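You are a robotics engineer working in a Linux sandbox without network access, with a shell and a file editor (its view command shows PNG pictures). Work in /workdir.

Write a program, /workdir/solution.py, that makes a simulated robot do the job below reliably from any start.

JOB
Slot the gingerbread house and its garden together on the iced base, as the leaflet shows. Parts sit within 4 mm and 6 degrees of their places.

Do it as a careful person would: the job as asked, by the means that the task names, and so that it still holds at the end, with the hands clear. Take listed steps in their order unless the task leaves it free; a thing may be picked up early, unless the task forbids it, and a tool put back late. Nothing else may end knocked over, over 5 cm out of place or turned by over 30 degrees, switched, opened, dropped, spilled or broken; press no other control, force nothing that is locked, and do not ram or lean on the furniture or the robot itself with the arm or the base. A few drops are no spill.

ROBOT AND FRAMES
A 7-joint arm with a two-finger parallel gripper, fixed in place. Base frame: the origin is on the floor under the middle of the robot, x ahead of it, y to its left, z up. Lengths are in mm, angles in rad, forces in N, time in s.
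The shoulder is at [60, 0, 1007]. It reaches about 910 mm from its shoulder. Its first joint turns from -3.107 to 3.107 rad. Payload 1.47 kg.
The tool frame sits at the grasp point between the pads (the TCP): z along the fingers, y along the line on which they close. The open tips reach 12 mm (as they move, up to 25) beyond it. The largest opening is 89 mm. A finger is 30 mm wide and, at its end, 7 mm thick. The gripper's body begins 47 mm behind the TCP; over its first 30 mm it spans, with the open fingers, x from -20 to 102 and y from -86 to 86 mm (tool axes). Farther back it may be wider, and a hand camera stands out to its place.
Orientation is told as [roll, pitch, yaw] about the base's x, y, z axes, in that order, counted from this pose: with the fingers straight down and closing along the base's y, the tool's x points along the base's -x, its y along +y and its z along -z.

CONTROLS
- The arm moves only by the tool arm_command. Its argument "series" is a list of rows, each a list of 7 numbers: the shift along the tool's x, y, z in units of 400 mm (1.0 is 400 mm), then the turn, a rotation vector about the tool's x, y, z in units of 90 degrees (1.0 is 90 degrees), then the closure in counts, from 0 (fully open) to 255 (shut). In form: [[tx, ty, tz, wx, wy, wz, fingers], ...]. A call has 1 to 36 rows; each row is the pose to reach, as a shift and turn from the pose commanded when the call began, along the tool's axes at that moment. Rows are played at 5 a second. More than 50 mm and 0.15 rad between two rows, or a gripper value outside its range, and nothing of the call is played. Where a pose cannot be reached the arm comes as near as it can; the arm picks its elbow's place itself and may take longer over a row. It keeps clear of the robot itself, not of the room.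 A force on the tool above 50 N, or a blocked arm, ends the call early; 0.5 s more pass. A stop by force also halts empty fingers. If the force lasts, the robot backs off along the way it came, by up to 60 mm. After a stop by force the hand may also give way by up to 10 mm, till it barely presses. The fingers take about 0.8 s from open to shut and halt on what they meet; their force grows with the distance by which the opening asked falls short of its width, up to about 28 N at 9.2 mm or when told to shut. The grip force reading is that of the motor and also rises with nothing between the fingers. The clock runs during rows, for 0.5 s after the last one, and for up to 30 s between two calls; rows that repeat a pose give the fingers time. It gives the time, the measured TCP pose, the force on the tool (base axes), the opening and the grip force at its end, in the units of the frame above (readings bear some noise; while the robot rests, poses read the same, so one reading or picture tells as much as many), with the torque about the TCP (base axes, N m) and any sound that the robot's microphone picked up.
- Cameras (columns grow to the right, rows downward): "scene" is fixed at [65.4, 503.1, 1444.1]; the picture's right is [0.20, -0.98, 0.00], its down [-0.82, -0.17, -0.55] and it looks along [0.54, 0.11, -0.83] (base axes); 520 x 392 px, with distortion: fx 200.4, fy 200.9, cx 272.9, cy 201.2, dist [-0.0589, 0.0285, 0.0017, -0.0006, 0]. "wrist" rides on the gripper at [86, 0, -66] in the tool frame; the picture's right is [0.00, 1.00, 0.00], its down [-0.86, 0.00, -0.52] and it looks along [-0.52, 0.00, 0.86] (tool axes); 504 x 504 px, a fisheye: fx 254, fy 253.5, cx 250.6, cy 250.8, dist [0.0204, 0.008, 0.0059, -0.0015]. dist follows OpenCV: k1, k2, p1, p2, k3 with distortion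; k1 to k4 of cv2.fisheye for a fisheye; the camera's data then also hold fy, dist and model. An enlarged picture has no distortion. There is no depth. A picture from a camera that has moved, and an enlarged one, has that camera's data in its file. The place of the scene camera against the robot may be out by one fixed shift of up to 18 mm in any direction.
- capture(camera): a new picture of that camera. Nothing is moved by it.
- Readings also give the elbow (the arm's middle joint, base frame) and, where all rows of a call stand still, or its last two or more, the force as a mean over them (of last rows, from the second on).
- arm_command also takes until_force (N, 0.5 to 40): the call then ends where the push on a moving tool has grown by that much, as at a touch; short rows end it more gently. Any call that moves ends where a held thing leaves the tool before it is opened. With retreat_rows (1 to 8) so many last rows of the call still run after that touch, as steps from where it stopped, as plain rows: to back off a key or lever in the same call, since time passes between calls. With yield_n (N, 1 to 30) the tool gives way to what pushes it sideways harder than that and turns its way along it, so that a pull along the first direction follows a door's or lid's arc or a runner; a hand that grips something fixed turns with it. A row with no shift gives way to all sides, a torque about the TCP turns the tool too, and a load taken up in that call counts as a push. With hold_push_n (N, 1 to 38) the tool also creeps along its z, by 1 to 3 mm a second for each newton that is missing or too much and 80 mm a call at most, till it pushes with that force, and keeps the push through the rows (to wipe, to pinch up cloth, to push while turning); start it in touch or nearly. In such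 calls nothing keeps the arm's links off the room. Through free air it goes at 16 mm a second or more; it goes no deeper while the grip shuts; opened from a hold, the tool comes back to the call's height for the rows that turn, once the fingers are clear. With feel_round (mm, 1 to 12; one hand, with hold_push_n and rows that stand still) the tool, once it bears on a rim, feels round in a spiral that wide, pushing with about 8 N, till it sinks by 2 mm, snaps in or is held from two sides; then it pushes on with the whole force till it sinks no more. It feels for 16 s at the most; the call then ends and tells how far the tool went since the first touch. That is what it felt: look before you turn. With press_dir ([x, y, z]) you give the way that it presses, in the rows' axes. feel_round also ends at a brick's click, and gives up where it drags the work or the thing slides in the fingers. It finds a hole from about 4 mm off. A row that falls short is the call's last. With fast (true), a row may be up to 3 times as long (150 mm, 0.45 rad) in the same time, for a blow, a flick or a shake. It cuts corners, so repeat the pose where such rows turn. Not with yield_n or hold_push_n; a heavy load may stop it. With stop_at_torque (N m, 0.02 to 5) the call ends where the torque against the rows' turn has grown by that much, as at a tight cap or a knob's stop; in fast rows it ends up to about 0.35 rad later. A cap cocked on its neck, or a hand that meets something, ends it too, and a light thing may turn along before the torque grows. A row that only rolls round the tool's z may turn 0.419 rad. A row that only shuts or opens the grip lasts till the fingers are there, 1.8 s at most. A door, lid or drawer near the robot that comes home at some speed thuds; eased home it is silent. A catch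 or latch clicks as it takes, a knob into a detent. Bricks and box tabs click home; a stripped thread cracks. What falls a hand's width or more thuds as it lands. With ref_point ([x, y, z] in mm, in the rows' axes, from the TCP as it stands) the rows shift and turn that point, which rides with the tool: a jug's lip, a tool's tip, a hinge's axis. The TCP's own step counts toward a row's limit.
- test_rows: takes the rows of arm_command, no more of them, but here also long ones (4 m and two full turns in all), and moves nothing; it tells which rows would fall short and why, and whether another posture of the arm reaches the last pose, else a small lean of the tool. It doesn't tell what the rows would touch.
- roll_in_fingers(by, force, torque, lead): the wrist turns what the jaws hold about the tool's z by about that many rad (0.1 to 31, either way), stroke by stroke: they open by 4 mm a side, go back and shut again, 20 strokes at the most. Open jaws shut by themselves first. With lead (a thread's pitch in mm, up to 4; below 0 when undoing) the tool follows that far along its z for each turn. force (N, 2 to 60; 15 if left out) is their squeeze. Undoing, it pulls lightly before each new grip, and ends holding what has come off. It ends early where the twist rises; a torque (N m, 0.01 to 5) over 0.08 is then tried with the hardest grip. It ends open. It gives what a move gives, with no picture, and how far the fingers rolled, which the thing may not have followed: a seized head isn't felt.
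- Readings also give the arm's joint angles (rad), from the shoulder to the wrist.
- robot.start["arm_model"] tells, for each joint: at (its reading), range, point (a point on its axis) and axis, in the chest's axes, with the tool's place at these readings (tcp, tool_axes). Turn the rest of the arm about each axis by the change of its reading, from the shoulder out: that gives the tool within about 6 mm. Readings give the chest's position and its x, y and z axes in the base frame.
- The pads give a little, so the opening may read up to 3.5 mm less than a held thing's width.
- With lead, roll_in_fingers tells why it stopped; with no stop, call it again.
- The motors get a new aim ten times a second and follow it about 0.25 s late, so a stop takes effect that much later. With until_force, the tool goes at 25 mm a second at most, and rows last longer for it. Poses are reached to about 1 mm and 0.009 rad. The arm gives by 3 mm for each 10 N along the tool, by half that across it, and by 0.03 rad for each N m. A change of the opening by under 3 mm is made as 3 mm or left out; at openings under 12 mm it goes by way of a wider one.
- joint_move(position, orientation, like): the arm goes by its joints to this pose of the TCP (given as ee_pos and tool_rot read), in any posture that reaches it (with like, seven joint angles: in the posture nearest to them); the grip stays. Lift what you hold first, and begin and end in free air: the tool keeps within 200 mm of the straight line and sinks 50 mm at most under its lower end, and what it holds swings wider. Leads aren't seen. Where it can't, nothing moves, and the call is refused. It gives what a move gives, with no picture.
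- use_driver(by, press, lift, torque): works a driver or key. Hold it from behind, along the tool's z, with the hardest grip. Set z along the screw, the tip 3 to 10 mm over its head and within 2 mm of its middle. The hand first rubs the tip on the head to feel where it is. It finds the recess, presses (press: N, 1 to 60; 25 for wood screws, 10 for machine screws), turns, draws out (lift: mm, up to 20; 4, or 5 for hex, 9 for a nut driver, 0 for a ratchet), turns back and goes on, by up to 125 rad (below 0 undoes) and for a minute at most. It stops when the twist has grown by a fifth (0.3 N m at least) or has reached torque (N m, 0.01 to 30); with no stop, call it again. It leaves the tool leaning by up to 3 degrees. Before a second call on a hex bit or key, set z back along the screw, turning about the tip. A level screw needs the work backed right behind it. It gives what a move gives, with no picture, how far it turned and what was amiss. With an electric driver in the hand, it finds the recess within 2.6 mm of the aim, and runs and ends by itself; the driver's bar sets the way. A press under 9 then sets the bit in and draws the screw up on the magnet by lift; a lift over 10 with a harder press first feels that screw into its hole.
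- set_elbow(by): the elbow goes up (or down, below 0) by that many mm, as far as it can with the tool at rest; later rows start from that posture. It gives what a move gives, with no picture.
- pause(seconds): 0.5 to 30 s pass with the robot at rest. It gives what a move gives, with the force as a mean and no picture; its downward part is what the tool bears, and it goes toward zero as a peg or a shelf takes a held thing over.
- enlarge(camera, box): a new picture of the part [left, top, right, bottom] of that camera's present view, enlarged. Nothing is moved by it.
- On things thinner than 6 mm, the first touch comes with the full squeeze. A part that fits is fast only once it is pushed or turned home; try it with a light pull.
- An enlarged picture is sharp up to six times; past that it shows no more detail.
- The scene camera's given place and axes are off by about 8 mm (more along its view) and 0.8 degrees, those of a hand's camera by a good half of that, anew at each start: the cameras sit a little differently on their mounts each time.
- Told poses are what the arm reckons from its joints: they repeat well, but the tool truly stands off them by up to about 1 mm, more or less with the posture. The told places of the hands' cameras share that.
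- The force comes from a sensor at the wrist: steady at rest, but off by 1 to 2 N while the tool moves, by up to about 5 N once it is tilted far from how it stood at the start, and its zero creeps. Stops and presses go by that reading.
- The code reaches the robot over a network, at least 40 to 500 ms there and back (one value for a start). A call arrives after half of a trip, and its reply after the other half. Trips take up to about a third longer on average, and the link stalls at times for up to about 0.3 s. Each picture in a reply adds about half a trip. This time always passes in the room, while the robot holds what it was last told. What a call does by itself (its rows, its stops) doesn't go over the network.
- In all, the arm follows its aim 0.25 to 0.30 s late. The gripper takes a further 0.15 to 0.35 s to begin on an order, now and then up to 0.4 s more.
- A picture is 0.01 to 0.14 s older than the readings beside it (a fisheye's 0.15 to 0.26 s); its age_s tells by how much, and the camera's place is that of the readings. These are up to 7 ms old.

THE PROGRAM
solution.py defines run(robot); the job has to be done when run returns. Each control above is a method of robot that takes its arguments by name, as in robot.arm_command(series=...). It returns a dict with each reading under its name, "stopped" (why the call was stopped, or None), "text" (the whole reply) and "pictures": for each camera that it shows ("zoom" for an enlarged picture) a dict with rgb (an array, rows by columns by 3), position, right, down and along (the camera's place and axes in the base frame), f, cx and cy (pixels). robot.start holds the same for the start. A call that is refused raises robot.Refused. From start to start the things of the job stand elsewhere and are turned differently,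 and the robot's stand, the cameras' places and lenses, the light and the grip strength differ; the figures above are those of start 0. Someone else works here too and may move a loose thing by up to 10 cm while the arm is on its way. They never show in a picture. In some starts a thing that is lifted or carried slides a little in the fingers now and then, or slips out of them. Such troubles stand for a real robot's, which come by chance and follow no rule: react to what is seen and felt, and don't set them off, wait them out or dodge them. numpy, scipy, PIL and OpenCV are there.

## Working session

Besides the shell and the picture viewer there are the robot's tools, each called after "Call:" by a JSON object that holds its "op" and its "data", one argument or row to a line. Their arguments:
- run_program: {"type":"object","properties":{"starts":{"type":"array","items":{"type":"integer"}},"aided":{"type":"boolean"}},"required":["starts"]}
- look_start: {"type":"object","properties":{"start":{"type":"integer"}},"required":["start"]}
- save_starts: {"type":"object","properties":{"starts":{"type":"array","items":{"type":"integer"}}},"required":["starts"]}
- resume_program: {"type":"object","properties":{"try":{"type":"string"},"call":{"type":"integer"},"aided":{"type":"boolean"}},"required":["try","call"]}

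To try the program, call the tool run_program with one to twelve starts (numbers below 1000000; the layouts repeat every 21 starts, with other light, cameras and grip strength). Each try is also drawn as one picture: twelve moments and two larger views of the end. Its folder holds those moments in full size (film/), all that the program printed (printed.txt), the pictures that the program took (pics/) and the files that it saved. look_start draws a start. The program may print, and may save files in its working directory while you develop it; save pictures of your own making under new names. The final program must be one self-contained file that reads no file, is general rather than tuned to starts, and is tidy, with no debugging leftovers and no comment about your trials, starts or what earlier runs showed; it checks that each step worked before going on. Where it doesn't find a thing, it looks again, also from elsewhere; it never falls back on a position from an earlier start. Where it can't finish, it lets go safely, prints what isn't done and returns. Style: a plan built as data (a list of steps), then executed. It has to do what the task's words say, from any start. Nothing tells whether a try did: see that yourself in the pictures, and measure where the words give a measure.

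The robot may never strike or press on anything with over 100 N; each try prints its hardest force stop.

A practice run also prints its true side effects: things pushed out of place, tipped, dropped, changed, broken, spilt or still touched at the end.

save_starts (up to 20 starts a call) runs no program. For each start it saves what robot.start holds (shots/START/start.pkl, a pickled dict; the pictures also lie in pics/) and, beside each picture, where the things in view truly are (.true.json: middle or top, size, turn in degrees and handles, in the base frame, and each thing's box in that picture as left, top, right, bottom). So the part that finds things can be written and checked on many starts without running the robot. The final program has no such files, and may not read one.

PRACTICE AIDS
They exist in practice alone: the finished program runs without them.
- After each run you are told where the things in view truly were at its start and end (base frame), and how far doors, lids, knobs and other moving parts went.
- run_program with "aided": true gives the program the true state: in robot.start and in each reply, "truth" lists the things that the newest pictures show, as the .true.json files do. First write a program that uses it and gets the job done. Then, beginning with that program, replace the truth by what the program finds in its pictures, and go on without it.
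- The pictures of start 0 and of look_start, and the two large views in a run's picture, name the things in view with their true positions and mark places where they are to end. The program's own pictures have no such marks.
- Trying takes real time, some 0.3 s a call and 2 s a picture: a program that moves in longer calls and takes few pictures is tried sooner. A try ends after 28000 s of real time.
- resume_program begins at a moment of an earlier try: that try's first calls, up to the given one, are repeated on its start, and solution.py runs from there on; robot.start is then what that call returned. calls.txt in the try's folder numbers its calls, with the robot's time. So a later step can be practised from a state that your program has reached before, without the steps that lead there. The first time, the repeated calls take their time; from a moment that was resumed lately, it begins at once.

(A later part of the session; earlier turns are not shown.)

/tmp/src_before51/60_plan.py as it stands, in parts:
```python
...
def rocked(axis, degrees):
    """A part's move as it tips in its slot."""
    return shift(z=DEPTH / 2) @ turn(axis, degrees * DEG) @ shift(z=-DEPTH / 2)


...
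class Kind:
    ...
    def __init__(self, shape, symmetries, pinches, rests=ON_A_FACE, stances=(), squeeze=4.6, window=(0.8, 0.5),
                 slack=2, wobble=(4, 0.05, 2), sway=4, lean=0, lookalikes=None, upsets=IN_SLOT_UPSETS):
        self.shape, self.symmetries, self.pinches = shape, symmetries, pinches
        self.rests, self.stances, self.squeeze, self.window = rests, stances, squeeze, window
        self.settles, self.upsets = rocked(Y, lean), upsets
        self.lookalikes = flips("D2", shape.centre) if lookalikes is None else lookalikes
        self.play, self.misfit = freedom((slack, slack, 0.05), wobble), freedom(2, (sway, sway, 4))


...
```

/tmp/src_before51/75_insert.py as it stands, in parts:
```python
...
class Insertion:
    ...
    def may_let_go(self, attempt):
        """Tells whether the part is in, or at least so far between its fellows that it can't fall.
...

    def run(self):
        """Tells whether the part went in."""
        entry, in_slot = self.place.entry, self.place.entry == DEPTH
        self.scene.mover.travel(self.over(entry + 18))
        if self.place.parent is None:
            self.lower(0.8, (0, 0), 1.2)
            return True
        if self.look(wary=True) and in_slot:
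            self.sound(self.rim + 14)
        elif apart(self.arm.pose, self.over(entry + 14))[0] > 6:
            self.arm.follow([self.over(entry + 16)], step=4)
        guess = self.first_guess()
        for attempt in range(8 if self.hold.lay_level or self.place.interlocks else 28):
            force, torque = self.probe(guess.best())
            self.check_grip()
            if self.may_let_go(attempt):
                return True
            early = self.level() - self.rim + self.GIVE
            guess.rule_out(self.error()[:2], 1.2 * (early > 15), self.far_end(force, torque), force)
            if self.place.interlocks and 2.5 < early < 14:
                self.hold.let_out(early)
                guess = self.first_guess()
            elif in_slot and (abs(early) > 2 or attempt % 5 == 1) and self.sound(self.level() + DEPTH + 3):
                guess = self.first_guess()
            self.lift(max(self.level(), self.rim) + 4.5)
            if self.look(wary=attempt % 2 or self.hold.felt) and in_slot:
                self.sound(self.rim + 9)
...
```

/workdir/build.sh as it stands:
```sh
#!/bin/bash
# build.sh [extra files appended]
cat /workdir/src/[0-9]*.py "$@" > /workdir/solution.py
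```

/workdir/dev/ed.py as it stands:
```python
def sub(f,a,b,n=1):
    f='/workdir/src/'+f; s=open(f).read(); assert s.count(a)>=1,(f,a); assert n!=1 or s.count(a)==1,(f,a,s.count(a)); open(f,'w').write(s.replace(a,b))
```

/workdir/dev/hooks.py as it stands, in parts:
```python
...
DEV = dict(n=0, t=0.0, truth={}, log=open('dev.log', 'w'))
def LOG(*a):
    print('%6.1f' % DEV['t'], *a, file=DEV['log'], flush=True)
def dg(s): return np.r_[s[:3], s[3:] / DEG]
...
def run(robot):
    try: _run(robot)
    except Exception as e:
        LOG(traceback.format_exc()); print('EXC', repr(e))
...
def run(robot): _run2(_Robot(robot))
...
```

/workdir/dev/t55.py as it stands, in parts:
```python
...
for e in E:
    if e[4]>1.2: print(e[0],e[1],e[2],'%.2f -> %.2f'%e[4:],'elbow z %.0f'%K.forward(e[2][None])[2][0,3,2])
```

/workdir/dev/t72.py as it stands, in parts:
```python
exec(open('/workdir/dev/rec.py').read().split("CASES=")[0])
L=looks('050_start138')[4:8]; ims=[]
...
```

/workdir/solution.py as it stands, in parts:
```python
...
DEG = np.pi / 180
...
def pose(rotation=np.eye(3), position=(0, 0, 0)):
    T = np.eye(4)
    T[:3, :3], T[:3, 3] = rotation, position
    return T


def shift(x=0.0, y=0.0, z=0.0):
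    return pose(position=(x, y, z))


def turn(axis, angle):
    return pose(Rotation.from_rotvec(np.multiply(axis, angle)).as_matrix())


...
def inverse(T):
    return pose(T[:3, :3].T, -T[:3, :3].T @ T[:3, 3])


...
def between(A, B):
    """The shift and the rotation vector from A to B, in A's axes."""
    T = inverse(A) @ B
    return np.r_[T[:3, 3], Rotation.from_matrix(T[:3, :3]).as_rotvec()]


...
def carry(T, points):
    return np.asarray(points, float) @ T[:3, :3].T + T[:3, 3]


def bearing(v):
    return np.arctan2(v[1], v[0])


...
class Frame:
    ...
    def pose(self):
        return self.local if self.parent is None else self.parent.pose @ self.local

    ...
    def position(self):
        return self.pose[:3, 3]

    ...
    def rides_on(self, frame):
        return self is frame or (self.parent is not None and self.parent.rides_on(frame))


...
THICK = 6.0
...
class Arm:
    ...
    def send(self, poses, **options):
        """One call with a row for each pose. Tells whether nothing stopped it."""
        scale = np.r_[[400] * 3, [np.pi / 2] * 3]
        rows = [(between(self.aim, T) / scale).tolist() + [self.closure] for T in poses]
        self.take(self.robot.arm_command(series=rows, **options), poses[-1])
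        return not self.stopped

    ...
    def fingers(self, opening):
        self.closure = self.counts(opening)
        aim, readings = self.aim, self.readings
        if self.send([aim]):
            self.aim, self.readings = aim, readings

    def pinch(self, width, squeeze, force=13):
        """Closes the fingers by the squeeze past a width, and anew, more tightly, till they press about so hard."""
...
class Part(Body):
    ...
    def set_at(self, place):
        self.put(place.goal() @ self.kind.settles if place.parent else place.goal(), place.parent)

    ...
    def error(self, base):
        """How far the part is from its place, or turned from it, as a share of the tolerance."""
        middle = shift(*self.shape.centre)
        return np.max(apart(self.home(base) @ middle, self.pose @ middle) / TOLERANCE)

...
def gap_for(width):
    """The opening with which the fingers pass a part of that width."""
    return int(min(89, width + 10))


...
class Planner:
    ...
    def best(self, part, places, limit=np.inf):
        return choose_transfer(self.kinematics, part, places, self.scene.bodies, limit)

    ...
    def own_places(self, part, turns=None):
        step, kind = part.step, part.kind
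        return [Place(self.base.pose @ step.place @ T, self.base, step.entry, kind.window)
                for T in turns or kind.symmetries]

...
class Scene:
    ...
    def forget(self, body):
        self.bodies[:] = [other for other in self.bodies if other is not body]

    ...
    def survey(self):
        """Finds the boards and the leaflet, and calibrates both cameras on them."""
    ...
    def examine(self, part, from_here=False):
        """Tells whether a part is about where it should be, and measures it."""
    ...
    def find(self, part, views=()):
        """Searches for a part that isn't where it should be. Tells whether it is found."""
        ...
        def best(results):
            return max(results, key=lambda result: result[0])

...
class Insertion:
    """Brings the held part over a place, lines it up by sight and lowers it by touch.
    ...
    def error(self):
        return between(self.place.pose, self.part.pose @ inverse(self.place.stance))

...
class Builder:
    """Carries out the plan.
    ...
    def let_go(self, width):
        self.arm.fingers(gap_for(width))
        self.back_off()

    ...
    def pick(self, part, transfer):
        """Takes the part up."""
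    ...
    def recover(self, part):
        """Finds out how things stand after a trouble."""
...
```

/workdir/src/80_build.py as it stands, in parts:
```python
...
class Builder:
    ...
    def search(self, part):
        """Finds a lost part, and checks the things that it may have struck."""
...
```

```bash
cd /workdir; sed -n '/^class Arm/,$p' src/50_arm.py; sed -n '/^class Planner/,$p' src/65_grips.py | head -75
```

```text
class Arm:
    """Commands the robot and keeps its latest readings.

    Rows count from the pose last commanded, about which the readings scatter. That pose, the aim,
    is reckoned from the rows sent and from the mean of the readings since the last long move. The
    hand camera's pictures tell the tool's pose a little differently, and all poses go by them.
    """

    def __init__(self, robot):
        self.robot, self.kinematics, self.tool = robot, Kinematics(robot.start), Frame(np.eye(4))
        self.offset = np.eye(4)
        self.take(robot.start)
        self.closure = self.counts(self.opening)

    @property
    def pose(self):
        return self.tool.local

    def take(self, reply, aim=None):
        angles, position = reply["tool_rot"], reply["ee_pos"]
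        self.reading = pose(Rotation.from_euler("xyz", angles).as_matrix(), position) @ FINGERS_DOWN
        self.tool.local = self.reading @ self.offset
        self.wrench = np.array([reply["ft_force"], 1000 * np.array(reply["ft_torque"])])
        self.joints, self.opening = np.array(reply["joint angles"]), reply["gripper_width"]
        self.stopped, self.grip_force = reply.get("stopped"), reply["grip_force"]
        if aim is None or self.stopped or apart(aim, self.aim)[0] > 20 or apart(aim, self.pose)[0] > 2:
            self.aim, self.readings = self.pose, 1
        else:
            self.readings = min(self.readings + 1, 4)
            self.aim = aim @ twist(between(aim, self.pose) / self.readings)

    def sighted(self, T):
        """Takes up the tool's pose as a picture tells it."""
        offset = inverse(self.reading) @ T
        self.aim, self.offset, self.tool.local = self.aim @ inverse(self.offset) @ offset, offset, T

    @staticmethod
    def counts(opening):
        return int(np.interp(opening, [0, 22.4, 30, 47.3, 88.8], [255, 190, 170, 120, 0]))

    def send(self, poses, **options):
        """One call with a row for each pose. Tells whether nothing stopped it."""
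        scale = np.r_[[400] * 3, [np.pi / 2] * 3]
        rows = [(between(self.aim, T) / scale).tolist() + [self.closure] for T in poses]
        self.take(self.robot.arm_command(series=rows, **options), poses[-1])
        return not self.stopped

    def follow(self, poses, step=36.0, swing=0.12, **options):
        """Goes through the poses and comes to rest. Tells whether it got to the last one."""
        poses = list(poses)
        while poses:
            poses = steps_through([self.aim] + poses, step, swing)
            far = [apart(self.aim, T)[1] > 2.6 or apart(self.aim, T)[0] > 395 for T in poses[:34]] + [True]
            rows, poses = poses[:far.index(True)], poses[far.index(True):]
            if not self.send(rows + rows[-1:] * (0 if poses else 2), **options):
                return False
            if apart(self.pose, rows[-1])[0] > 8:
                return False
        return True

    def settle(self, T, away):
        """Goes to a pose close by. The arm ignores tiny steps, so it comes to it from a little way off."""
        aside = shift(*(2.5 * away)) @ T @ turn(T[:3, :3].T @ away, 1.25 * DEG)
        return self.send(steps_through([self.aim, aside], 8, 0.05) + [aside, T, T, T])

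    def fingers(self, opening):
        self.closure = self.counts(opening)
        aim, readings = self.aim, self.readings
        if self.send([aim]):
            self.aim, self.readings = aim, readings

    def pinch(self, width, squeeze, force=13):
        """Closes the fingers by the squeeze past a width, and anew, more tightly, till they press about so hard."""
        self.fingers(width - squeeze)
        for _ in range(2):
            if self.holds(width) and self.grip_force < force - 3:
                squeeze += (force - self.grip_force) / 2.6
                self.fingers(width + 2)
                self.fingers(width - squeeze)

    def holds(self, width):
        """Tells whether the fingers press on something of about that width."""
        dropped = "left" in str(self.stopped)
        return self.grip_force > 1 and max(3, width - 4.5) < self.opening < width + 2.5 and not dropped

    def raise_elbow(self):
        with suppress(self.robot.Refused):
            self.take(self.robot.set_elbow(by=300))

    def is_tangled(self):
        joints = self.joints
        return joints[5] < 0.1 or np.abs(joints[[0, 4]]).max() > 2.45 or self.kinematics.swivel(joints) > 1.1

    def jump(self, T, joints):
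        """Goes to the pose by the joints. Tells whether it got there."""
        angles = Rotation.from_matrix((T @ FINGERS_DOWN)[:3, :3]).as_euler("xyz")
        try:
            self.take(self.robot.joint_move(position=T[:3, 3].tolist(), orientation=angles.tolist(),
                                            like=joints.tolist()))
        except self.robot.Refused:
            return False
        return apart(self.pose, T)[0] < 5

    def sweep(self, start, goal, windings):
        """Poses round the robot from the start to the goal, with whole turns added to the tool's yaw."""
        centre = self.kinematics.points[1] * (1, 1, 0)
        ends = []
        for T in (start, goal):
            x, y, z = T[:3, 3] - centre
            yaw, lean = yaw_and_lean(T)
            ends.append([np.hypot(x, y), np.arctan2(y, x), z, yaw, *lean])
        ends[1][3] = ends[0][3] + wrap(ends[1][3] - ends[0][3]) + 2 * np.pi * windings
        return [spot(*(centre + (radius * np.cos(angle), radius * np.sin(angle), z))) @ turn(lean, 1) @ tool_turn(yaw)
                for radius, angle, z, yaw, *lean in np.linspace(*ends, 25)]

    def windings(self, goal, joints):
        """The whole turns to add to the tool's yaw, so that the wrist ends as in that posture."""
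        yaws = np.unwrap([yaw_and_lean(T)[0] for T in self.kinematics.forward(np.linspace(self.joints, joints, 30))[0]])
        return round((yaws[-1] - yaws[0] - wrap(yaw_and_lean(goal)[0] - yaw_and_lean(self.pose)[0])) / (2 * np.pi))


class Planner:
    """Chooses where a part goes next: to its place or, where no grip suits both ends, somewhere on the way."""

    EASY, AWKWARD = 3.0, 30.0

    def __init__(self, scene):
        self.scene, self.base, self.kinematics = scene, scene.base, scene.mover.kinematics

    def best(self, part, places, limit=np.inf):
        return choose_transfer(self.kinematics, part, places, self.scene.bodies, limit)

    def best_from(self, place, part, places, limit=np.inf):
        """The best transfer once the part has been set at another place."""
        before = part.local, part.parent
        part.set_at(place)
        transfer = self.best(part, places, limit)
        part.local, part.parent = before
        return transfer

    def is_free(self, part, place):
        others = [other for other in self.scene.parts if other is not part and other in self.scene.bodies]
        return clearance(part.shape, place.goal(), others, 4)[0] > 3 and not part.was_stuck_at(place)

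    def own_places(self, part, turns=None):
        step, kind = part.step, part.kind
        return [Place(self.base.pose @ step.place @ T, self.base, step.entry, kind.window)
                for T in turns or kind.symmetries]

    def spare_places(self, part):
        """Where the part can stand to be gripped anew: turned round in its own hole, propped up, or in a spare slot."""
        if part.kind in (SNOWMEN, CANES):
            angles = sorted([*range(-150, 0, 30), *range(30, 181, 30)], key=abs)
            places = self.own_places(part, [turn(Z, angle * DEG) for angle in angles])
        elif part.kind is GABLES:
            places = [Place(self.base.pose @ foot, None, 0, stance=stance @ T)
                      for (foot, stance), T in product(PROPS, EITHER_WAY)]
        else:
            places = [Place(self.base.pose @ slot @ T, self.base, DEPTH, (4, 0.5), stood(part.shape, stance))
                      for slot, T, stance in product(SPARE_SLOTS, EITHER_WAY, part.kind.stances)]
        return [place for place in places if self.is_free(part, place)]

    def onward(self, part):
        """The transfer to the part's place, or the one to a spare place if the two legs cost less."""
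        own = self.own_places(part)
        best = self.best(part, own)
        least = best.cost if best else np.inf
        if not best:
            part.dead_ends.append(part.pose)
        for k, place in enumerate(self.spare_places(part) if part.parent in (None, self.base) else []):
            first = self.best(part, [place], least - self.EASY)
            if first:
                second = self.best_from(place, part, own, least - first.cost)
                total = first.cost + (second.cost if second else self.AWKWARD + k)
                if total < least:
                    best, least = first, total
        return best

    def clearings(self, part):
        """Points on the boards with room for the part, the roomiest first."""
        others = [body for body in self.scene.bodies if body is not part and isinstance(body, Part)]
        points = np.concatenate([carry(board.pose, [
            (x, y, 0) for x, y in product(*np.linspace(board.shape.low + 40, board.shape.high - 40, 9).T[:2])])
            for board in self.scene.boards.values()])
        room = np.min([body.shape.distance(carry(inverse(body.pose), points + 5 * Z), 20)
                       + ramp(np.linalg.norm(points - body.middle, axis=1) - body.shape.radius, 0, 100) * 100
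                       for body in others], 0)
        score = room - 0.1 * np.linalg.norm(points - part.middle, axis=1) - 0.3 * np.abs(
            np.linalg.norm(points[:, :2] - self.kinematics.points[1, :2], axis=1) - 480)
        chosen = []
        for point in points[np.argsort(-score)]:
            if all(np.linalg.norm(point - other) > 70 for other in chosen):
                chosen.append(point)
        return chosen[:6]

    def aside(self, part):
```

```bash
cd /workdir; cat > dev/x50.py <<'E'

def _ctr(self, p):
    c = carry(self.base.pose @ p.step.place, p.shape.centre)
    ts = [x for x in DEV['truth'] if 'cane' in x['name'] and np.linalg.norm(np.array(x['centre']) - c) < 20]
    if not ts: return 'unseen'
    x = ts[0]; G = self.base.pose @ p.step.place
    return 'yaw %.2f tilt %s at %s' % ((x['yaw'] - bearing(G[:, 0]) / DEG + 90) % 180 - 90, x['tilt'], (carry(inverse(G), x['centre']) - p.shape.centre).round(1))
def _bench(self):
    Builder.draw_rack_near = lambda s: None
    self.arm.fingers(gap_for(THICK)); self.scene.survey(); arm = self.arm
    def tilt(p, deg):
        P = p.pose
        arm.send([P @ shift(z=4.5) @ turn(Y, deg * DEG) @ shift(z=-4.5) @ inverse(P) @ arm.aim] * 3)
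    def centre(p, ins):
        y = ins.place.pose[:3, 1]; T = shift(z=1) @ arm.aim; out = []
        for s in (1, -1):
            arm.send([shift(*s * 1.2 * y) @ T] * 3); out.append((ins.error()[1], arm.wrench[0] @ y))
        mid = (out[0][0] + out[1][0]) / 2
        arm.send([shift(*(mid - ins.error()[1]) * y - Z) @ arm.pose] * 3)
        LOG('CENTRE', np.round(out, 2).tolist(), '%.2f -> %.2f' % (mid, ins.error()[1]), 'F %.1f' % (arm.wrench[0] @ y))
    def A(p, ins): pass
    def B(p, ins): tilt(p, 5)
    def C(p, ins): centre(p, ins)
    def D(p, ins): centre(p, ins); tilt(p, 5)
    def E(p, ins):
        arm.fingers(gap_for(8)); arm.pinch(8, 4)
    def F(p, ins): tilt(p, 7)
    V = [A, B, C, D, E, F]; k0 = int(abs(self.base.position[0]) * 7) % 6
    for j in range(9):
        for n, p in enumerate(self.scene.parts[13:15]):
            v = V[(k0 + j + 3 * n) % 6]
            try:
                if p not in self.scene.bodies: continue
                tr = self.planner.best(p, self.planner.own_places(p))
                self.pick(p, tr); ins = Insertion(self.scene, p); ok = ins.run()
                e0 = dg(ins.error()); f0 = arm.wrench[0] @ ins.place.pose[:3, :3]; v(p, ins); e = dg(ins.error()); f = arm.wrench[0] @ ins.place.pose[:3, :3]
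                g = tr.grip; hold = p.parent
                p.set_at(hold.place); self.let_go(hold.width)
                seen = self.scene.examine(p, from_here=True)
                LOG('BENCH', v.__name__, n, j, _ctr(self, p), 'seen', dg(between(self.base.pose @ p.step.place, p.pose)).round(1), 'e0', e0.round(1), 'e', e.round(1), 'df', (f - f0).round(1), 'grip', g[:3, 3].round(), g[:3, 1].round(1), g[:3, 2].round(1))
                if not seen: self.scene.forget(p)
            except (Trouble, AttributeError, TypeError) as x:
                LOG('BENCHFAIL', repr(x))
                with suppress(Trouble): self.recover(p)
                if p.rides_on(arm.tool): return
                if p not in self.scene.bodies:
                    with suppress(Trouble): self.scene.find(p)
Builder.build = _bench
E
./build.sh dev/hooks.py dev/x50.py; python3 -c "import ast;ast.parse(open('solution.py').read())"
```

```text
(no output)
```

Call:
{"op": "run_program", "data": {
  "starts": [151,152,153,156,158,164],
  "aided": true
}}

```text
start 151: the program ran to its end; ended at 1004 s after 556 calls; force stops 0; side effects: none; picture: runs/052_start151/film.png
truly, at the start (base frame, mm): iced house base middle [526.0, 57.0, 750.0], turned -92.0 degrees; gingerbread side wall middle [665.0, 431.0, 780.0], turned -92.0 degrees; gingerbread gable middle [725.0, 430.0, 803.0], turned -92.0 degrees; dark tree half middle [606.0, 467.0, 782.0], turned -92.0 degrees; light tree half middle [603.0, 333.0, 787.0], turned -92.0 degrees; gingerbread fence middle [545.0, 434.0, 767.0], turned -92.0 degrees; gingerbread roof panel middle [588.0, -176.0, 772.0], turned -90.0 degrees; candy cane middle [475.0, -154.0, 782.0], turned -90.0 degrees; gingerbread side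 wall middle [662.0, 299.0, 780.0], turned -92.0 degrees; gingerbread gable middle [722.0, 298.0, 803.0], turned -92.0 degrees; dark tree half middle [605.0, 401.0, 782.0], turned -92.0 degrees; light tree half middle [601.0, 267.0, 787.0], turned -92.0 degrees; gingerbread fence middle [542.0, 303.0, 767.0], turned -92.0 degrees; gingerbread roof panel middle [588.0, -304.0, 772.0], turned -90.0 degrees; candy cane middle [475.0, -214.0, 782.0], turned -90.0 degrees; chocolate door middle [489.0, 370.0, 773.0], turned -92.0 degrees
truly, at the end (base frame, mm): iced house base middle [525.0, 57.0, 750.0], turned -92.0 degrees; gingerbread side wall middle [665.0, 431.0, 780.0], turned -92.0 degrees; gingerbread gable middle [725.0, 430.0, 803.0], turned -92.0 degrees; dark tree half middle [606.0, 467.0, 782.0], turned -92.0 degrees; light tree half middle [603.0, 333.0, 787.0], turned -92.0 degrees; gingerbread fence middle [545.0, 434.0, 767.0], turned -92.0 degrees; gingerbread roof panel middle [588.0, -176.0, 772.0], turned -90.0 degrees; candy cane middle [469.0, 103.0, 784.0], turned 88.0 degrees; gingerbread side wall middle [662.0, 299.0, 780.0], turned -92.0 degrees; gingerbread gable middle [722.0, 298.0, 803.0], turned -92.0 degrees; dark tree half middle [605.0, 401.0, 782.0], turned -92.0 degrees; light tree half middle [601.0, 267.0, 787.0], turned -92.0 degrees; gingerbread fence middle [542.0, 303.0, 767.0], turned -92.0 degrees; gingerbread roof panel middle [588.0, -304.0, 772.0], turned -90.0 degrees; candy cane middle [465.0, 13.0, 784.0], turned -92.0 degrees; chocolate door middle [489.0, 370.0, 773.0], turned -92.0 degrees
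Not in place: left side wall, right side wall, door, back gable, front gable, snowman, left roof panel, right roof panel, chimney, left dark tree half, right dark tree half, left light tree half, right light tree half, left fence, right fence.

start 152: the program ran to its end; ended at 1009 s after 564 calls; force stops 0; side effects: none; picture: runs/052_start152/film.png
truly, at the start (base frame, mm): iced house base middle [510.0, 115.0, 750.0], turned -90.0 degrees; gingerbread side wall middle [594.0, 493.0, 780.0], turned -100.0 degrees; gingerbread gable middle [653.0, 482.0, 803.0], turned -100.0 degrees; dark tree half middle [542.0, 538.0, 782.0], turned -101.0 degrees; light tree half middle [517.0, 406.0, 787.0], turned -100.0 degrees; gingerbread fence middle [476.0, 515.0, 767.0], turned -100.0 degrees; gingerbread roof panel middle [520.0, -117.0, 772.0], turned -89.0 degrees; candy cane middle [406.0, -98.0, 782.0], turned -89.0 degrees; gingerbread side wall middle [570.0, 364.0, 780.0], turned -100.0 degrees; gingerbread gable middle [629.0, 353.0, 803.0], turned -100.0 degrees; dark tree half middle [530.0, 473.0, 782.0], turned -100.0 degrees; light tree half middle [505.0, 341.0, 787.0], turned -100.0 degrees; gingerbread fence middle [452.0, 385.0, 767.0], turned -100.0 degrees; gingerbread roof panel middle [523.0, -245.0, 772.0], turned -89.0 degrees; candy cane middle [408.0, -158.0, 782.0], turned -89.0 degrees; chocolate door middle [410.0, 460.0, 773.0], turned -100.0 degrees
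truly, at the end (base frame, mm): iced house base middle [510.0, 115.0, 750.0], turned -90.0 degrees; gingerbread side wall middle [594.0, 493.0, 780.0], turned -100.0 degrees; gingerbread gable middle [653.0, 482.0, 803.0], turned -100.0 degrees; dark tree half middle [542.0, 538.0, 782.0], turned -101.0 degrees; light tree half middle [517.0, 406.0, 787.0], turned -100.0 degrees; gingerbread fence middle [476.0, 515.0, 767.0], turned -100.0 degrees; gingerbread roof panel middle [520.0, -117.0, 772.0], turned -89.0 degrees; candy cane middle [453.0, 160.0, 784.0], turned 89.0 degrees; gingerbread side wall middle [570.0, 364.0, 780.0], turned -100.0 degrees; gingerbread gable middle [629.0, 353.0, 803.0], turned -100.0 degrees; dark tree half middle [530.0, 473.0, 782.0], turned -100.0 degrees; light tree half middle [505.0, 341.0, 787.0], turned -100.0 degrees; gingerbread fence middle [452.0, 385.0, 767.0], turned -100.0 degrees; gingerbread roof panel middle [523.0, -245.0, 772.0], turned -89.0 degrees; candy cane middle [451.0, 70.0, 784.0], turned -90.0 degrees; chocolate door middle [410.0, 460.0, 773.0], turned -100.0 degrees
Not in place: left side wall, right side wall, door, back gable, front gable, snowman, left roof panel, right roof panel, chimney, left dark tree half, right dark tree half, left light tree half, right light tree half, left fence, right fence.

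start 153: the program ran to its end; ended at 841 s after 568 calls; force stops 0; side effects: none; picture: runs/052_start153/film.png
truly, at the start (base frame, mm): iced house base middle [473.0, 120.0, 750.0], turned 180.0 degrees; gingerbread side wall middle [635.0, 463.0, 780.0], turned -93.0 degrees; gingerbread gable middle [695.0, 460.0, 803.0], turned -93.0 degrees; dark tree half middle [577.0, 500.0, 782.0], turned -93.0 degrees; light tree half middle [570.0, 366.0, 787.0], turned -93.0 degrees; gingerbread fence middle [515.0, 469.0, 767.0], turned -93.0 degrees; gingerbread roof panel middle [519.0, -117.0, 772.0], turned -94.0 degrees; candy cane middle [408.0, -87.0, 782.0], turned -94.0 degrees; gingerbread side wall middle [628.0, 331.0, 780.0], turned -93.0 degrees; gingerbread gable middle [688.0, 328.0, 803.0], turned -93.0 degrees; dark tree half middle [574.0, 434.0, 782.0], turned -93.0 degrees; light tree half middle [566.0, 300.0, 787.0], turned -93.0 degrees; gingerbread fence middle [508.0, 338.0, 767.0], turned -93.0 degrees; gingerbread roof panel middle [510.0, -245.0, 772.0], turned -94.0 degrees; candy cane middle [404.0, -147.0, 782.0], turned -94.0 degrees; chocolate door middle [457.0, 407.0, 773.0], turned -93.0 degrees
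truly, at the end (base frame, mm): iced house base middle [472.0, 118.0, 750.0], turned 180.0 degrees; gingerbread side wall middle [635.0, 463.0, 780.0], turned -93.0 degrees; gingerbread gable middle [695.0, 460.0, 803.0], turned -93.0 degrees; dark tree half middle [577.0, 500.0, 782.0], turned -93.0 degrees; light tree half middle [570.0, 366.0, 787.0], turned -93.0 degrees; gingerbread fence middle [515.0, 469.0, 767.0], turned -93.0 degrees; gingerbread roof panel middle [519.0, -117.0, 772.0], turned -94.0 degrees; candy cane middle [518.0, 176.0, 784.0], turned 0.0 degrees; gingerbread side wall middle [628.0, 331.0, 780.0], turned -93.0 degrees; gingerbread gable middle [688.0, 328.0, 803.0], turned -93.0 degrees; dark tree half middle [574.0, 434.0, 782.0], turned -93.0 degrees; light tree half middle [566.0, 300.0, 787.0], turned -93.0 degrees; gingerbread fence middle [508.0, 338.0, 767.0], turned -93.0 degrees; gingerbread roof panel middle [510.0, -245.0, 772.0], turned -94.0 degrees; candy cane middle [428.0, 177.0, 784.0], turned 180.0 degrees; chocolate door middle [457.0, 407.0, 773.0], turned -93.0 degrees
Not in place: left side wall, right side wall, door, back gable, front gable, snowman, left roof panel, right roof panel, chimney, left dark tree half, right dark tree half, left light tree half, right light tree half, left fence, right fence.

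start 156: the program ran to its end; ended at 854 s after 611 calls; force stops 0; side effects: none; picture: runs/052_start156/film.png
truly, at the start (base frame, mm): iced house base middle [378.0, 401.0, 750.0], turned -145.0 degrees; gingerbread side wall middle [191.0, 764.0, 780.0], turned -65.0 degrees; gingerbread gable middle [246.0, 789.0, 803.0], turned -65.0 degrees; dark tree half middle [122.0, 770.0, 782.0], turned -65.0 degrees; light tree half middle [178.0, 648.0, 787.0], turned -65.0 degrees; gingerbread fence middle [82.0, 714.0, 767.0], turned -65.0 degrees; gingerbread roof panel middle [606.0, 294.0, 772.0], turned -45.0 degrees; candy cane middle [510.0, 230.0, 782.0], turned -45.0 degrees; gingerbread side wall middle [246.0, 644.0, 780.0], turned -65.0 degrees; gingerbread gable middle [301.0, 669.0, 803.0], turned -65.0 degrees; dark tree half middle [150.0, 710.0, 782.0], turned -65.0 degrees; light tree half middle [206.0, 588.0, 787.0], turned -65.0 degrees; gingerbread fence middle [137.0, 594.0, 767.0], turned -65.0 degrees; gingerbread roof panel middle [696.0, 203.0, 772.0], turned -45.0 degrees; candy cane middle [553.0, 187.0, 782.0], turned -45.0 degrees; chocolate door middle [60.0, 631.0, 773.0], turned -65.0 degrees
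truly, at the end (base frame, mm): iced house base middle [376.0, 400.0, 750.0], turned -144.0 degrees; gingerbread side wall middle [191.0, 764.0, 780.0], turned -65.0 degrees; gingerbread gable middle [246.0, 789.0, 803.0], turned -65.0 degrees; dark tree half middle [122.0, 770.0, 782.0], turned -65.0 degrees; light tree half middle [178.0, 648.0, 787.0], turned -65.0 degrees; gingerbread fence middle [82.0, 714.0, 767.0], turned -65.0 degrees; gingerbread roof panel middle [606.0, 294.0, 772.0], turned -45.0 degrees; candy cane middle [379.0, 474.0, 784.0], turned 36.0 degrees; gingerbread side wall middle [246.0, 644.0, 780.0], turned -65.0 degrees; gingerbread gable middle [301.0, 669.0, 803.0], turned -65.0 degrees; dark tree half middle [150.0, 710.0, 782.0], turned -65.0 degrees; light tree half middle [206.0, 588.0, 787.0], turned -65.0 degrees; gingerbread fence middle [137.0, 594.0, 767.0], turned -65.0 degrees; gingerbread roof panel middle [696.0, 203.0, 772.0], turned -45.0 degrees; candy cane middle [306.0, 421.0, 784.0], turned -144.0 degrees; chocolate door middle [60.0, 631.0, 773.0], turned -65.0 degrees
Not in place: left side wall, right side wall, door, back gable, front gable, snowman, left roof panel, right roof panel, chimney, left dark tree half, right dark tree half, left light tree half, right light tree half, left fence, right fence.

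start 158: the program ran to its end; ended at 932 s after 418 calls; force stops 0; side effects: none; picture: runs/052_start158/film.png
truly, at the start (base frame, mm): iced house base middle [453.0, 329.0, 750.0], turned -48.0 degrees; gingerbread side wall middle [262.0, 673.0, 780.0], turned -43.0 degrees; gingerbread gable middle [303.0, 717.0, 803.0], turned -43.0 degrees; dark tree half middle [196.0, 653.0, 782.0], turned -43.0 degrees; light tree half middle [293.0, 561.0, 787.0], turned -43.0 degrees; gingerbread fence middle [179.0, 586.0, 767.0], turned -43.0 degrees; gingerbread roof panel middle [649.0, 157.0, 772.0], turned -34.0 degrees; candy cane middle [567.0, 76.0, 782.0], turned -34.0 degrees; gingerbread side wall middle [358.0, 582.0, 780.0], turned -43.0 degrees; gingerbread gable middle [399.0, 626.0, 803.0], turned -43.0 degrees; dark tree half middle [244.0, 607.0, 782.0], turned -43.0 degrees; light tree half middle [341.0, 516.0, 787.0], turned -43.0 degrees; gingerbread fence middle [275.0, 495.0, 767.0], turned -43.0 degrees; gingerbread roof panel middle [755.0, 84.0, 772.0], turned -34.0 degrees; candy cane middle [616.0, 42.0, 782.0], turned -34.0 degrees; chocolate door middle [190.0, 500.0, 773.0], turned -43.0 degrees
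truly, at the end (base frame, mm): iced house base middle [454.0, 330.0, 750.0], turned -47.0 degrees; gingerbread side wall middle [262.0, 673.0, 780.0], turned -43.0 degrees; gingerbread gable middle [303.0, 717.0, 803.0], turned -43.0 degrees; dark tree half middle [196.0, 653.0, 782.0], turned -43.0 degrees; light tree half middle [293.0, 561.0, 787.0], turned -43.0 degrees; gingerbread fence middle [179.0, 586.0, 767.0], turned -43.0 degrees; gingerbread roof panel middle [644.0, 127.0, 772.0], turned -36.0 degrees; candy cane middle [537.0, 149.0, 762.0], turned 123.0 degrees; gingerbread side wall middle [358.0, 582.0, 780.0], turned -43.0 degrees; gingerbread gable middle [399.0, 626.0, 803.0], turned -43.0 degrees; dark tree half middle [244.0, 607.0, 782.0], turned -43.0 degrees; light tree half middle [341.0, 516.0, 787.0], turned -43.0 degrees; gingerbread fence middle [275.0, 495.0, 767.0], turned -43.0 degrees; gingerbread roof panel middle [755.0, 84.0, 772.0], turned -35.0 degrees; candy cane middle [442.0, 257.0, 784.0], turned -48.0 degrees; chocolate door middle [190.0, 500.0, 773.0], turned -43.0 degrees
Not in place: left side wall, right side wall, door, back gable, front gable, snowman, left roof panel, right roof panel, chimney, left dark tree half, right dark tree half, left light tree half, right light tree half, left candy cane, left fence, right fence.

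start 164: the program ran to its end; ended at 907 s after 590 calls; force stops 0; side effects: none; picture: runs/052_start164/film.png
truly, at the start (base frame, mm): iced house base middle [495.0, 311.0, 750.0], turned -47.0 degrees; gingerbread side wall middle [234.0, 647.0, 780.0], turned -35.0 degrees; gingerbread gable middle [268.0, 697.0, 803.0], turned -35.0 degrees; dark tree half middle [172.0, 618.0, 782.0], turned -35.0 degrees; light tree half middle [282.0, 541.0, 787.0], turned -35.0 degrees; gingerbread fence middle [166.0, 549.0, 767.0], turned -35.0 degrees; gingerbread roof panel middle [713.0, 118.0, 772.0], turned -48.0 degrees; candy cane middle [615.0, 58.0, 782.0], turned -48.0 degrees; gingerbread side wall middle [342.0, 572.0, 780.0], turned -35.0 degrees; gingerbread gable middle [377.0, 621.0, 803.0], turned -35.0 degrees; dark tree half middle [226.0, 580.0, 782.0], turned -35.0 degrees; light tree half middle [336.0, 503.0, 787.0], turned -35.0 degrees; gingerbread fence middle [274.0, 474.0, 767.0], turned -35.0 degrees; gingerbread roof panel middle [800.0, 23.0, 772.0], turned -48.0 degrees; candy cane middle [656.0, 14.0, 782.0], turned -48.0 degrees; chocolate door middle [188.0, 466.0, 773.0], turned -35.0 degrees
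truly, at the end (base frame, mm): iced house base middle [495.0, 311.0, 750.0], turned -47.0 degrees; gingerbread side wall middle [234.0, 647.0, 780.0], turned -35.0 degrees; gingerbread gable middle [268.0, 697.0, 803.0], turned -35.0 degrees; dark tree half middle [172.0, 618.0, 782.0], turned -35.0 degrees; light tree half middle [282.0, 541.0, 787.0], turned -35.0 degrees; gingerbread fence middle [166.0, 549.0, 767.0], turned -35.0 degrees; gingerbread roof panel middle [713.0, 118.0, 772.0], turned -48.0 degrees; candy cane middle [421.0, 304.0, 784.0], turned 132.0 degrees; gingerbread side wall middle [342.0, 572.0, 780.0], turned -35.0 degrees; gingerbread gable middle [377.0, 621.0, 803.0], turned -35.0 degrees; dark tree half middle [226.0, 580.0, 782.0], turned -35.0 degrees; light tree half middle [336.0, 503.0, 787.0], turned -35.0 degrees; gingerbread fence middle [274.0, 474.0, 767.0], turned -35.0 degrees; gingerbread roof panel middle [800.0, 23.0, 772.0], turned -48.0 degrees; candy cane middle [483.0, 239.0, 784.0], turned -48.0 degrees; chocolate door middle [188.0, 466.0, 773.0], turned -35.0 degrees
Not in place: left side wall, right side wall, door, back gable, front gable, snowman, left roof panel, right roof panel, chimney, left dark tree half, right dark tree half, left light tree half, right light tree half, left fence, right fence.
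```

```bash
cd /workdir; cat > /tmp/t2.py <<'E'
import re,glob,numpy as np,collections
D=collections.defaultdict(list)
for f in sorted(glob.glob('runs/052_*/dev.log')):
    for l in open(f):
        m=re.search(r'BENCH (\w) (\d) (\d) yaw (\S+) tilt (\d+) at .*seen \[(.*?)\]',l)
        if m: D[m[1]].append((float(m[4]),int(m[5]),int(m[3]),f[14:17],float(m[6].split()[5])))
for k in sorted(D):
    y=np.array([d[0] for d in D[k] if d[1]<12]); print(k,len(y),'rms %.2f'%np.sqrt((y**2).mean()),'max %.1f'%abs(y).max(),' '.join('%.1f%s'%(d[0],'' if d[1]==6 else '(t%d)'%d[1]) for d in D[k]))
a=np.array([(d[0],d[4]) for k in D for d in D[k] if d[1]<12]); print('seen-true rms',np.sqrt(((a[:,0]-a[:,1])**2).mean()))
E
python3 /tmp/t2.py; grep -h "BENCH [A-F] . 0" runs/052_*/dev.log | cut -c1-260; grep -h CENTRE runs/052_start151/dev.log | head -5;  grep -h -E "BENCHFAIL|TROUBLE" runs/052_*/dev.log | cut -c1-140
```

```text
A 16 rms 0.66 max 1.4 0.0 -0.0 -1.1 -0.6 0.4 0.5 -1.1 -0.8(t0) 0.1 -0.2 -1.4 0.6 -0.4 -0.4 -0.4 0.6
B 16 rms 0.36 max 0.7 -0.0 -0.2 -0.1 -0.7 -0.6 0.3 -0.0 0.2 0.1 -0.2 -0.3 -0.5 -0.5 -0.4 -0.4 -0.4
C 17 rms 0.35 max 0.6 -0.0 -0.2 -0.2 0.3 -0.6 0.4 0.1 -0.0 0.2 -0.3 -0.3 -0.5 -0.4 -0.5 -0.4 -0.4 0.5
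D 17 rms 0.39 max 0.8 -0.0 -0.0 -0.1 -0.6 0.4 0.4 0.1 0.1 0.2 -0.2 -0.3 0.8 -0.5 -0.5 -0.4 -0.4 -0.4
E 17 rms 0.45 max 0.8 -0.0 -0.1 0.8 -0.7 0.4 -0.6 0.1 0.2 0.2 -0.2 -0.3 0.6 -0.5 -0.6 -0.3 0.6 -0.4
F 16 rms 0.34 max 0.6 -0.0 -0.1 -0.2 0.4 0.4 -0.6 -0.0 0.1 0.1 -0.2 -0.4 -0.4 0.6 -0.4 -0.4 -0.5
seen-true rms 1.147832388425763
 134.6 BENCH D 0 0 yaw -0.02 tilt 6 at [1.1 0.4 0.5] seen [-0.6 -0.   0.5 -0.7  5.7 -0.4] e0 [-0.4 -0.5 -0.5 -0.2 -0.3  0.1] e [-0.8  0.  -0.4  0.1  5.   0.1] df [0.6 0.9 2.2] grip [ 7.  0. 54.] [0. 1. 0.] [-0.2  0.  -1. ]
 185.2 BENCH A 1 0 yaw 0.02 tilt 6 at [ 2.9 -0.7  0.5] seen [-0.3 -0.2  0.4  1.1  5.4 -2.1] e0 [-0.3  0.  -0.4 -0.1 -0.2 -0. ] e [-0.3  0.  -0.4 -0.1 -0.2 -0. ] df [0. 0. 0.] grip [ 8.  0. 51.] [0. 1. 0.] [ 0.2  0.  -1. ]
 141.1 BENCH B 0 0 yaw -0.67 tilt 6 at [ 2.1 -0.8 -0.9] seen [ 0.3 -0.3  0.6  0.9  4.7 -0.5] e0 [-0.   0.  -0.2 -0.1  0.2 -0.2] e [-1.3 -0.1  0.2  0.2  5.  -0.3] df [-2.6  1.3  0.4] grip [ 4.  0. 50.] [ 0. -1.  0.] [-0.3  0.  -0.9]
 189.0 BENCH E 1 0 yaw -0.70 tilt 6 at [ 1.5  1.1 -0.9] seen [-0.1  0.7  0.6  0.4  5.2  0.1] e0 [ 0.1  0.2 -0.3 -0.1  0.1  0. ] e [ 0.1  0.2 -0.3 -0.1  0.1  0. ] df [ 0.3  0.  -0.5] grip [ 7.  0. 54.] [0. 1. 0.] [-0.2  0.  -1. ]
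 118.7 BENCH F 0 0 yaw -0.02 tilt 6 at [2.  0.  1.3] seen [ 0.2  0.4  0.7 -0.3  4.9  1.1] e0 [-0.1 -0.  -0.3 -0.1 -0.  -0.1] e [-2.   0.6  0.3 -0.4  6.7  0. ] df [-4.8 -1.4  2.5] grip [ 4.  0. 50.] [ 0. -1.  0.] [-0.3  0.  -0.9]
 162.5 BENCH C 1 0 yaw 0.07 tilt 6 at [2.4 1.1 0.3] seen [-0.3 -0.1  0.6 -1.5  5.4  1.5] e0 [-0.2  0.2 -0.2  0.1  0.2 -0.1] e [-0.2 -0.5 -0.3  0.2  0.2 -0.1] df [-0.   0.7  0.1] grip [10.  0. 51.] [0. 1. 0.] [ 0.  0. -1.]
 105.9 BENCH B 0 0 yaw -0.20 tilt 6 at [ 2.5  0.1 -0.1] seen [ 0.2 -0.7  0.6 -0.6  4.9  0.5] e0 [ 0.2 -0.  -0.2  0.1  0.1  0.1] e [-0.5 -0.6  0.3 -0.1  4.8  0.1] df [-0.6 -1.9 -0.5] grip [ 0.  0. 48.] [ 0. -1.  0.] [ 0.  0. -1.]
 150.6 BENCH E 1 0 yaw -0.16 tilt 6 at [ 0.9 -1.  -0.1] seen [-0.4 -0.3  0.4 -0.8  5.5  0.3] e0 [-0.2  0.  -0.  -0.1  0.2 -0.1] e [-0.  -0.3 -0.2 -0.5 -0.  -0.1] df [ 0.4 -0.  -0.8] grip [ 8.  0. 51.] [0. 1. 0.] [ 0.2  0.  -1. ]
 200.7 BENCH C 1 0 yaw -0.36 tilt 6 at [ 2.5 -1.6  0.8] seen [-0.4  0.3  0.5  0.9  5.4 -0.5] e0 [ 0.2  0.4 -0.5 -0.1 -0.1  0. ] e [ 0.3  0.3 -0.2 -0.2 -0.1  0. ] df [-0.1 -0.4 -0.6] grip [ 8.  0. 51.] [0. 1. 0.] [ 0.2  0.  -1. ]
 114.5 BENCH A 0 0 yaw -0.37 tilt 6 at [ 1.4  1.6 -0.1] seen [-0.5  0.   0.4 -1.7  5.5  0.7] e0 [ 0.2  0.1 -0.2  0.2  0.3 -0. ] e [ 0.2  0.1 -0.2  0.2  0.3 -0. ] df [0. 0. 0.] grip [ 8.  0. 51.] [0. 1. 0.] [ 0.2  0.  -1. ]
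 169.0 BENCH D 1 0 yaw -0.36 tilt 6 at [ 2.  -1.1 -0.2] seen [-0.4  0.4  0.4  0.4  5.6 -1.7] e0 [ 0.2  0.3 -0.6  0.3  0.2 -0.1] e [ 0.1  0.4 -0.2  0.5  5.2 -0. ] df [-0.3 -0.2 -0.3] grip [ 8.  0. 51.] [0. 1. 0.] [ 0.2  0.  -1. ]
 125.7 CENTRE [[0.27, -1.98], [-0.55, 1.2]] -0.14 -> -0.66 F 1.0
 380.7 CENTRE [[0.64, -1.88], [-0.11, 1.5]] 0.26 -> -0.21 F 0.9
 485.8 CENTRE [[0.13, -3.0], [-0.35, 0.51]] -0.11 -> 0.27 F -0.1
 636.4 CENTRE [[0.61, -2.31], [-0.23, 0.79]] 0.19 -> -0.13 F 0.4
 735.5 CENTRE [[0.16, -1.25], [-0.7, 0.65]] -0.27 -> -0.55 F -0.0
  90.6 TROUBLE the arm didn't get through
  90.6 BENCHFAIL Trouble("the arm didn't get through")
 200.7 BENCHFAIL AttributeError("'NoneType' object has no attribute 'grip'")
 295.4 BENCHFAIL AttributeError("'NoneType' object has no attribute 'grip'")
 385.1 BENCHFAIL AttributeError("'NoneType' object has no attribute 'grip'")
 484.2 BENCHFAIL AttributeError("'NoneType' object has no attribute 'grip'")
 572.5 BENCHFAIL AttributeError("'NoneType' object has no attribute 'grip'")
 658.6 BENCHFAIL AttributeError("'NoneType' object has no attribute 'grip'")
 746.0 BENCHFAIL AttributeError("'NoneType' object has no attribute 'grip'")
 835.5 BENCHFAIL AttributeError("'NoneType' object has no attribute 'grip'")
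```

```bash
cd /workdir; python3 - <<'E'
import sys; sys.path.insert(0,'/workdir/dev')
from ed import sub
sub('60_plan.py','''        self.settles, self.upsets = rocked(Y, lean), upsets
''','''        self.lean, self.settles, self.upsets = lean, rocked(Y, lean), upsets
''')
sub('75_insert.py','''    def run(self):
        """Tells whether the part went in."""
''','''    def lean(self):
        """Tips the part as its weight would, so that it doesn't roll round when it is let go."""
        T, kind = self.part.pose, self.part.kind
        if kind.lean:
            self.arm.send([T @ kind.settles @ inverse(T) @ self.arm.aim] * 3)

    def run(self):
        """Tells whether the part went in."""
''')
sub('75_insert.py','''            if self.may_let_go(attempt):
                return True
''','''            if self.may_let_go(attempt):
                self.lean()
                return True
''')
E
cat dev/story.sh; dev/story.sh 051_start151 430 740 170 70
```

```text
#!/bin/bash
# story.sh RUN t0 t1 [width] [max]
awk -v a=$2 -v b=$3 '$1>=a && $1<=b' /workdir/runs/$1/dev.log | grep -E "${6:-MOVE|DROPS|TROUBLE|RECOG|left the|DONE|FAILED|SLID|examined|closed|misfits|inspected|way_up|Error|SOUND }" | sed -E 's/np.float64//; s/np\.//g; s/array//g; s/ +/ /g; s/stopped in row//; s/the force on the tool changed by as much as was ask/force/; s/the held thing left the tool; the commanded pose is/LEFT/' | cut -c1-${4:-130} | head -${5:-70}
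 433.2 examined True [ 0.5 0.8 -0.2 0.1 -0.1 0.2] 
 433.2 DONE front gable [ 0. 0. 0. 0. 0. -0.] rounds 1
 433.2 MOVE snowman
 457.1 closed 25.6 F 26.0 joints [-0.67 0.84 0. 1.33 0. 0.97 0.46]
 460.8 TROUBLE the fingers missed the snowman
 477.3 RECOGNISE (True_, True_) [ 577. -404. 767.] [ 577. -405.3 768.4] [-0.01 0.01 1. ] 
 504.4 examined True [571.1 -2.7 -12. 0. -0. 148.7] 
 508.1 misfits tray ['left candy cane', 'right candy cane']
 516.6 examined True [-238. -15.3 -2.9 1.1 -0.9 -179.7] 
 516.6 inspected left candy cane False
 529.9 examined True [230.1 16.3 -2.9 -0.5 0.4 1. ] 
 529.9 inspected right candy cane False
 538.8 TROUBLE the snowman isn't where it was
 551.6 RECOGNISE (False_, True_) [ 579. -405. 767.] [ 620.1 -435. 769. ] [ 0. -0. 1.] 
 570.5 examined True [599.7 41.7 -12. 0. -0. 148.6] 
 574.0 misfits tray ['right candy cane']
 583.6 examined True [230.2 17.2 -2.7 0.9 0.3 0.6] 
 583.6 inspected right candy cane False
 603.9 closed 25.6 F 27.9 joints [-0.65 0.95 -0.06 1.17 0.18 0.89 2.42]
 607.5 TROUBLE the fingers missed the snowman
 621.0 RECOGNISE (True_, True_) [ 622. -435. 767.] [ 620.7 -434.7 768.6] [-0.01 0.01 1. ] 
 640.1 examined True [599.6 41.9 -12. 0. -0. 147. ] 
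 643.7 misfits tray ['right candy cane']
 652.0 examined True [230.2 17.4 -2.8 0.9 0.3 0.6] 
 652.0 inspected right candy cane False
 674.8 closed 22.5 F 21.6 joints [-0.71 0.81 0.01 1.49 0.36 0.58 2.26]
 674.8 way_up [ 0. 0. 30.]
 735.6 examined True [-0.1 0.1 1.3 -0.5 0.3 3.1] 
 735.6 DONE snowman [-0.13 0.12 1.28 -0.47 0.32 3.14] rounds 7
 735.6 MOVE left roof panel
```

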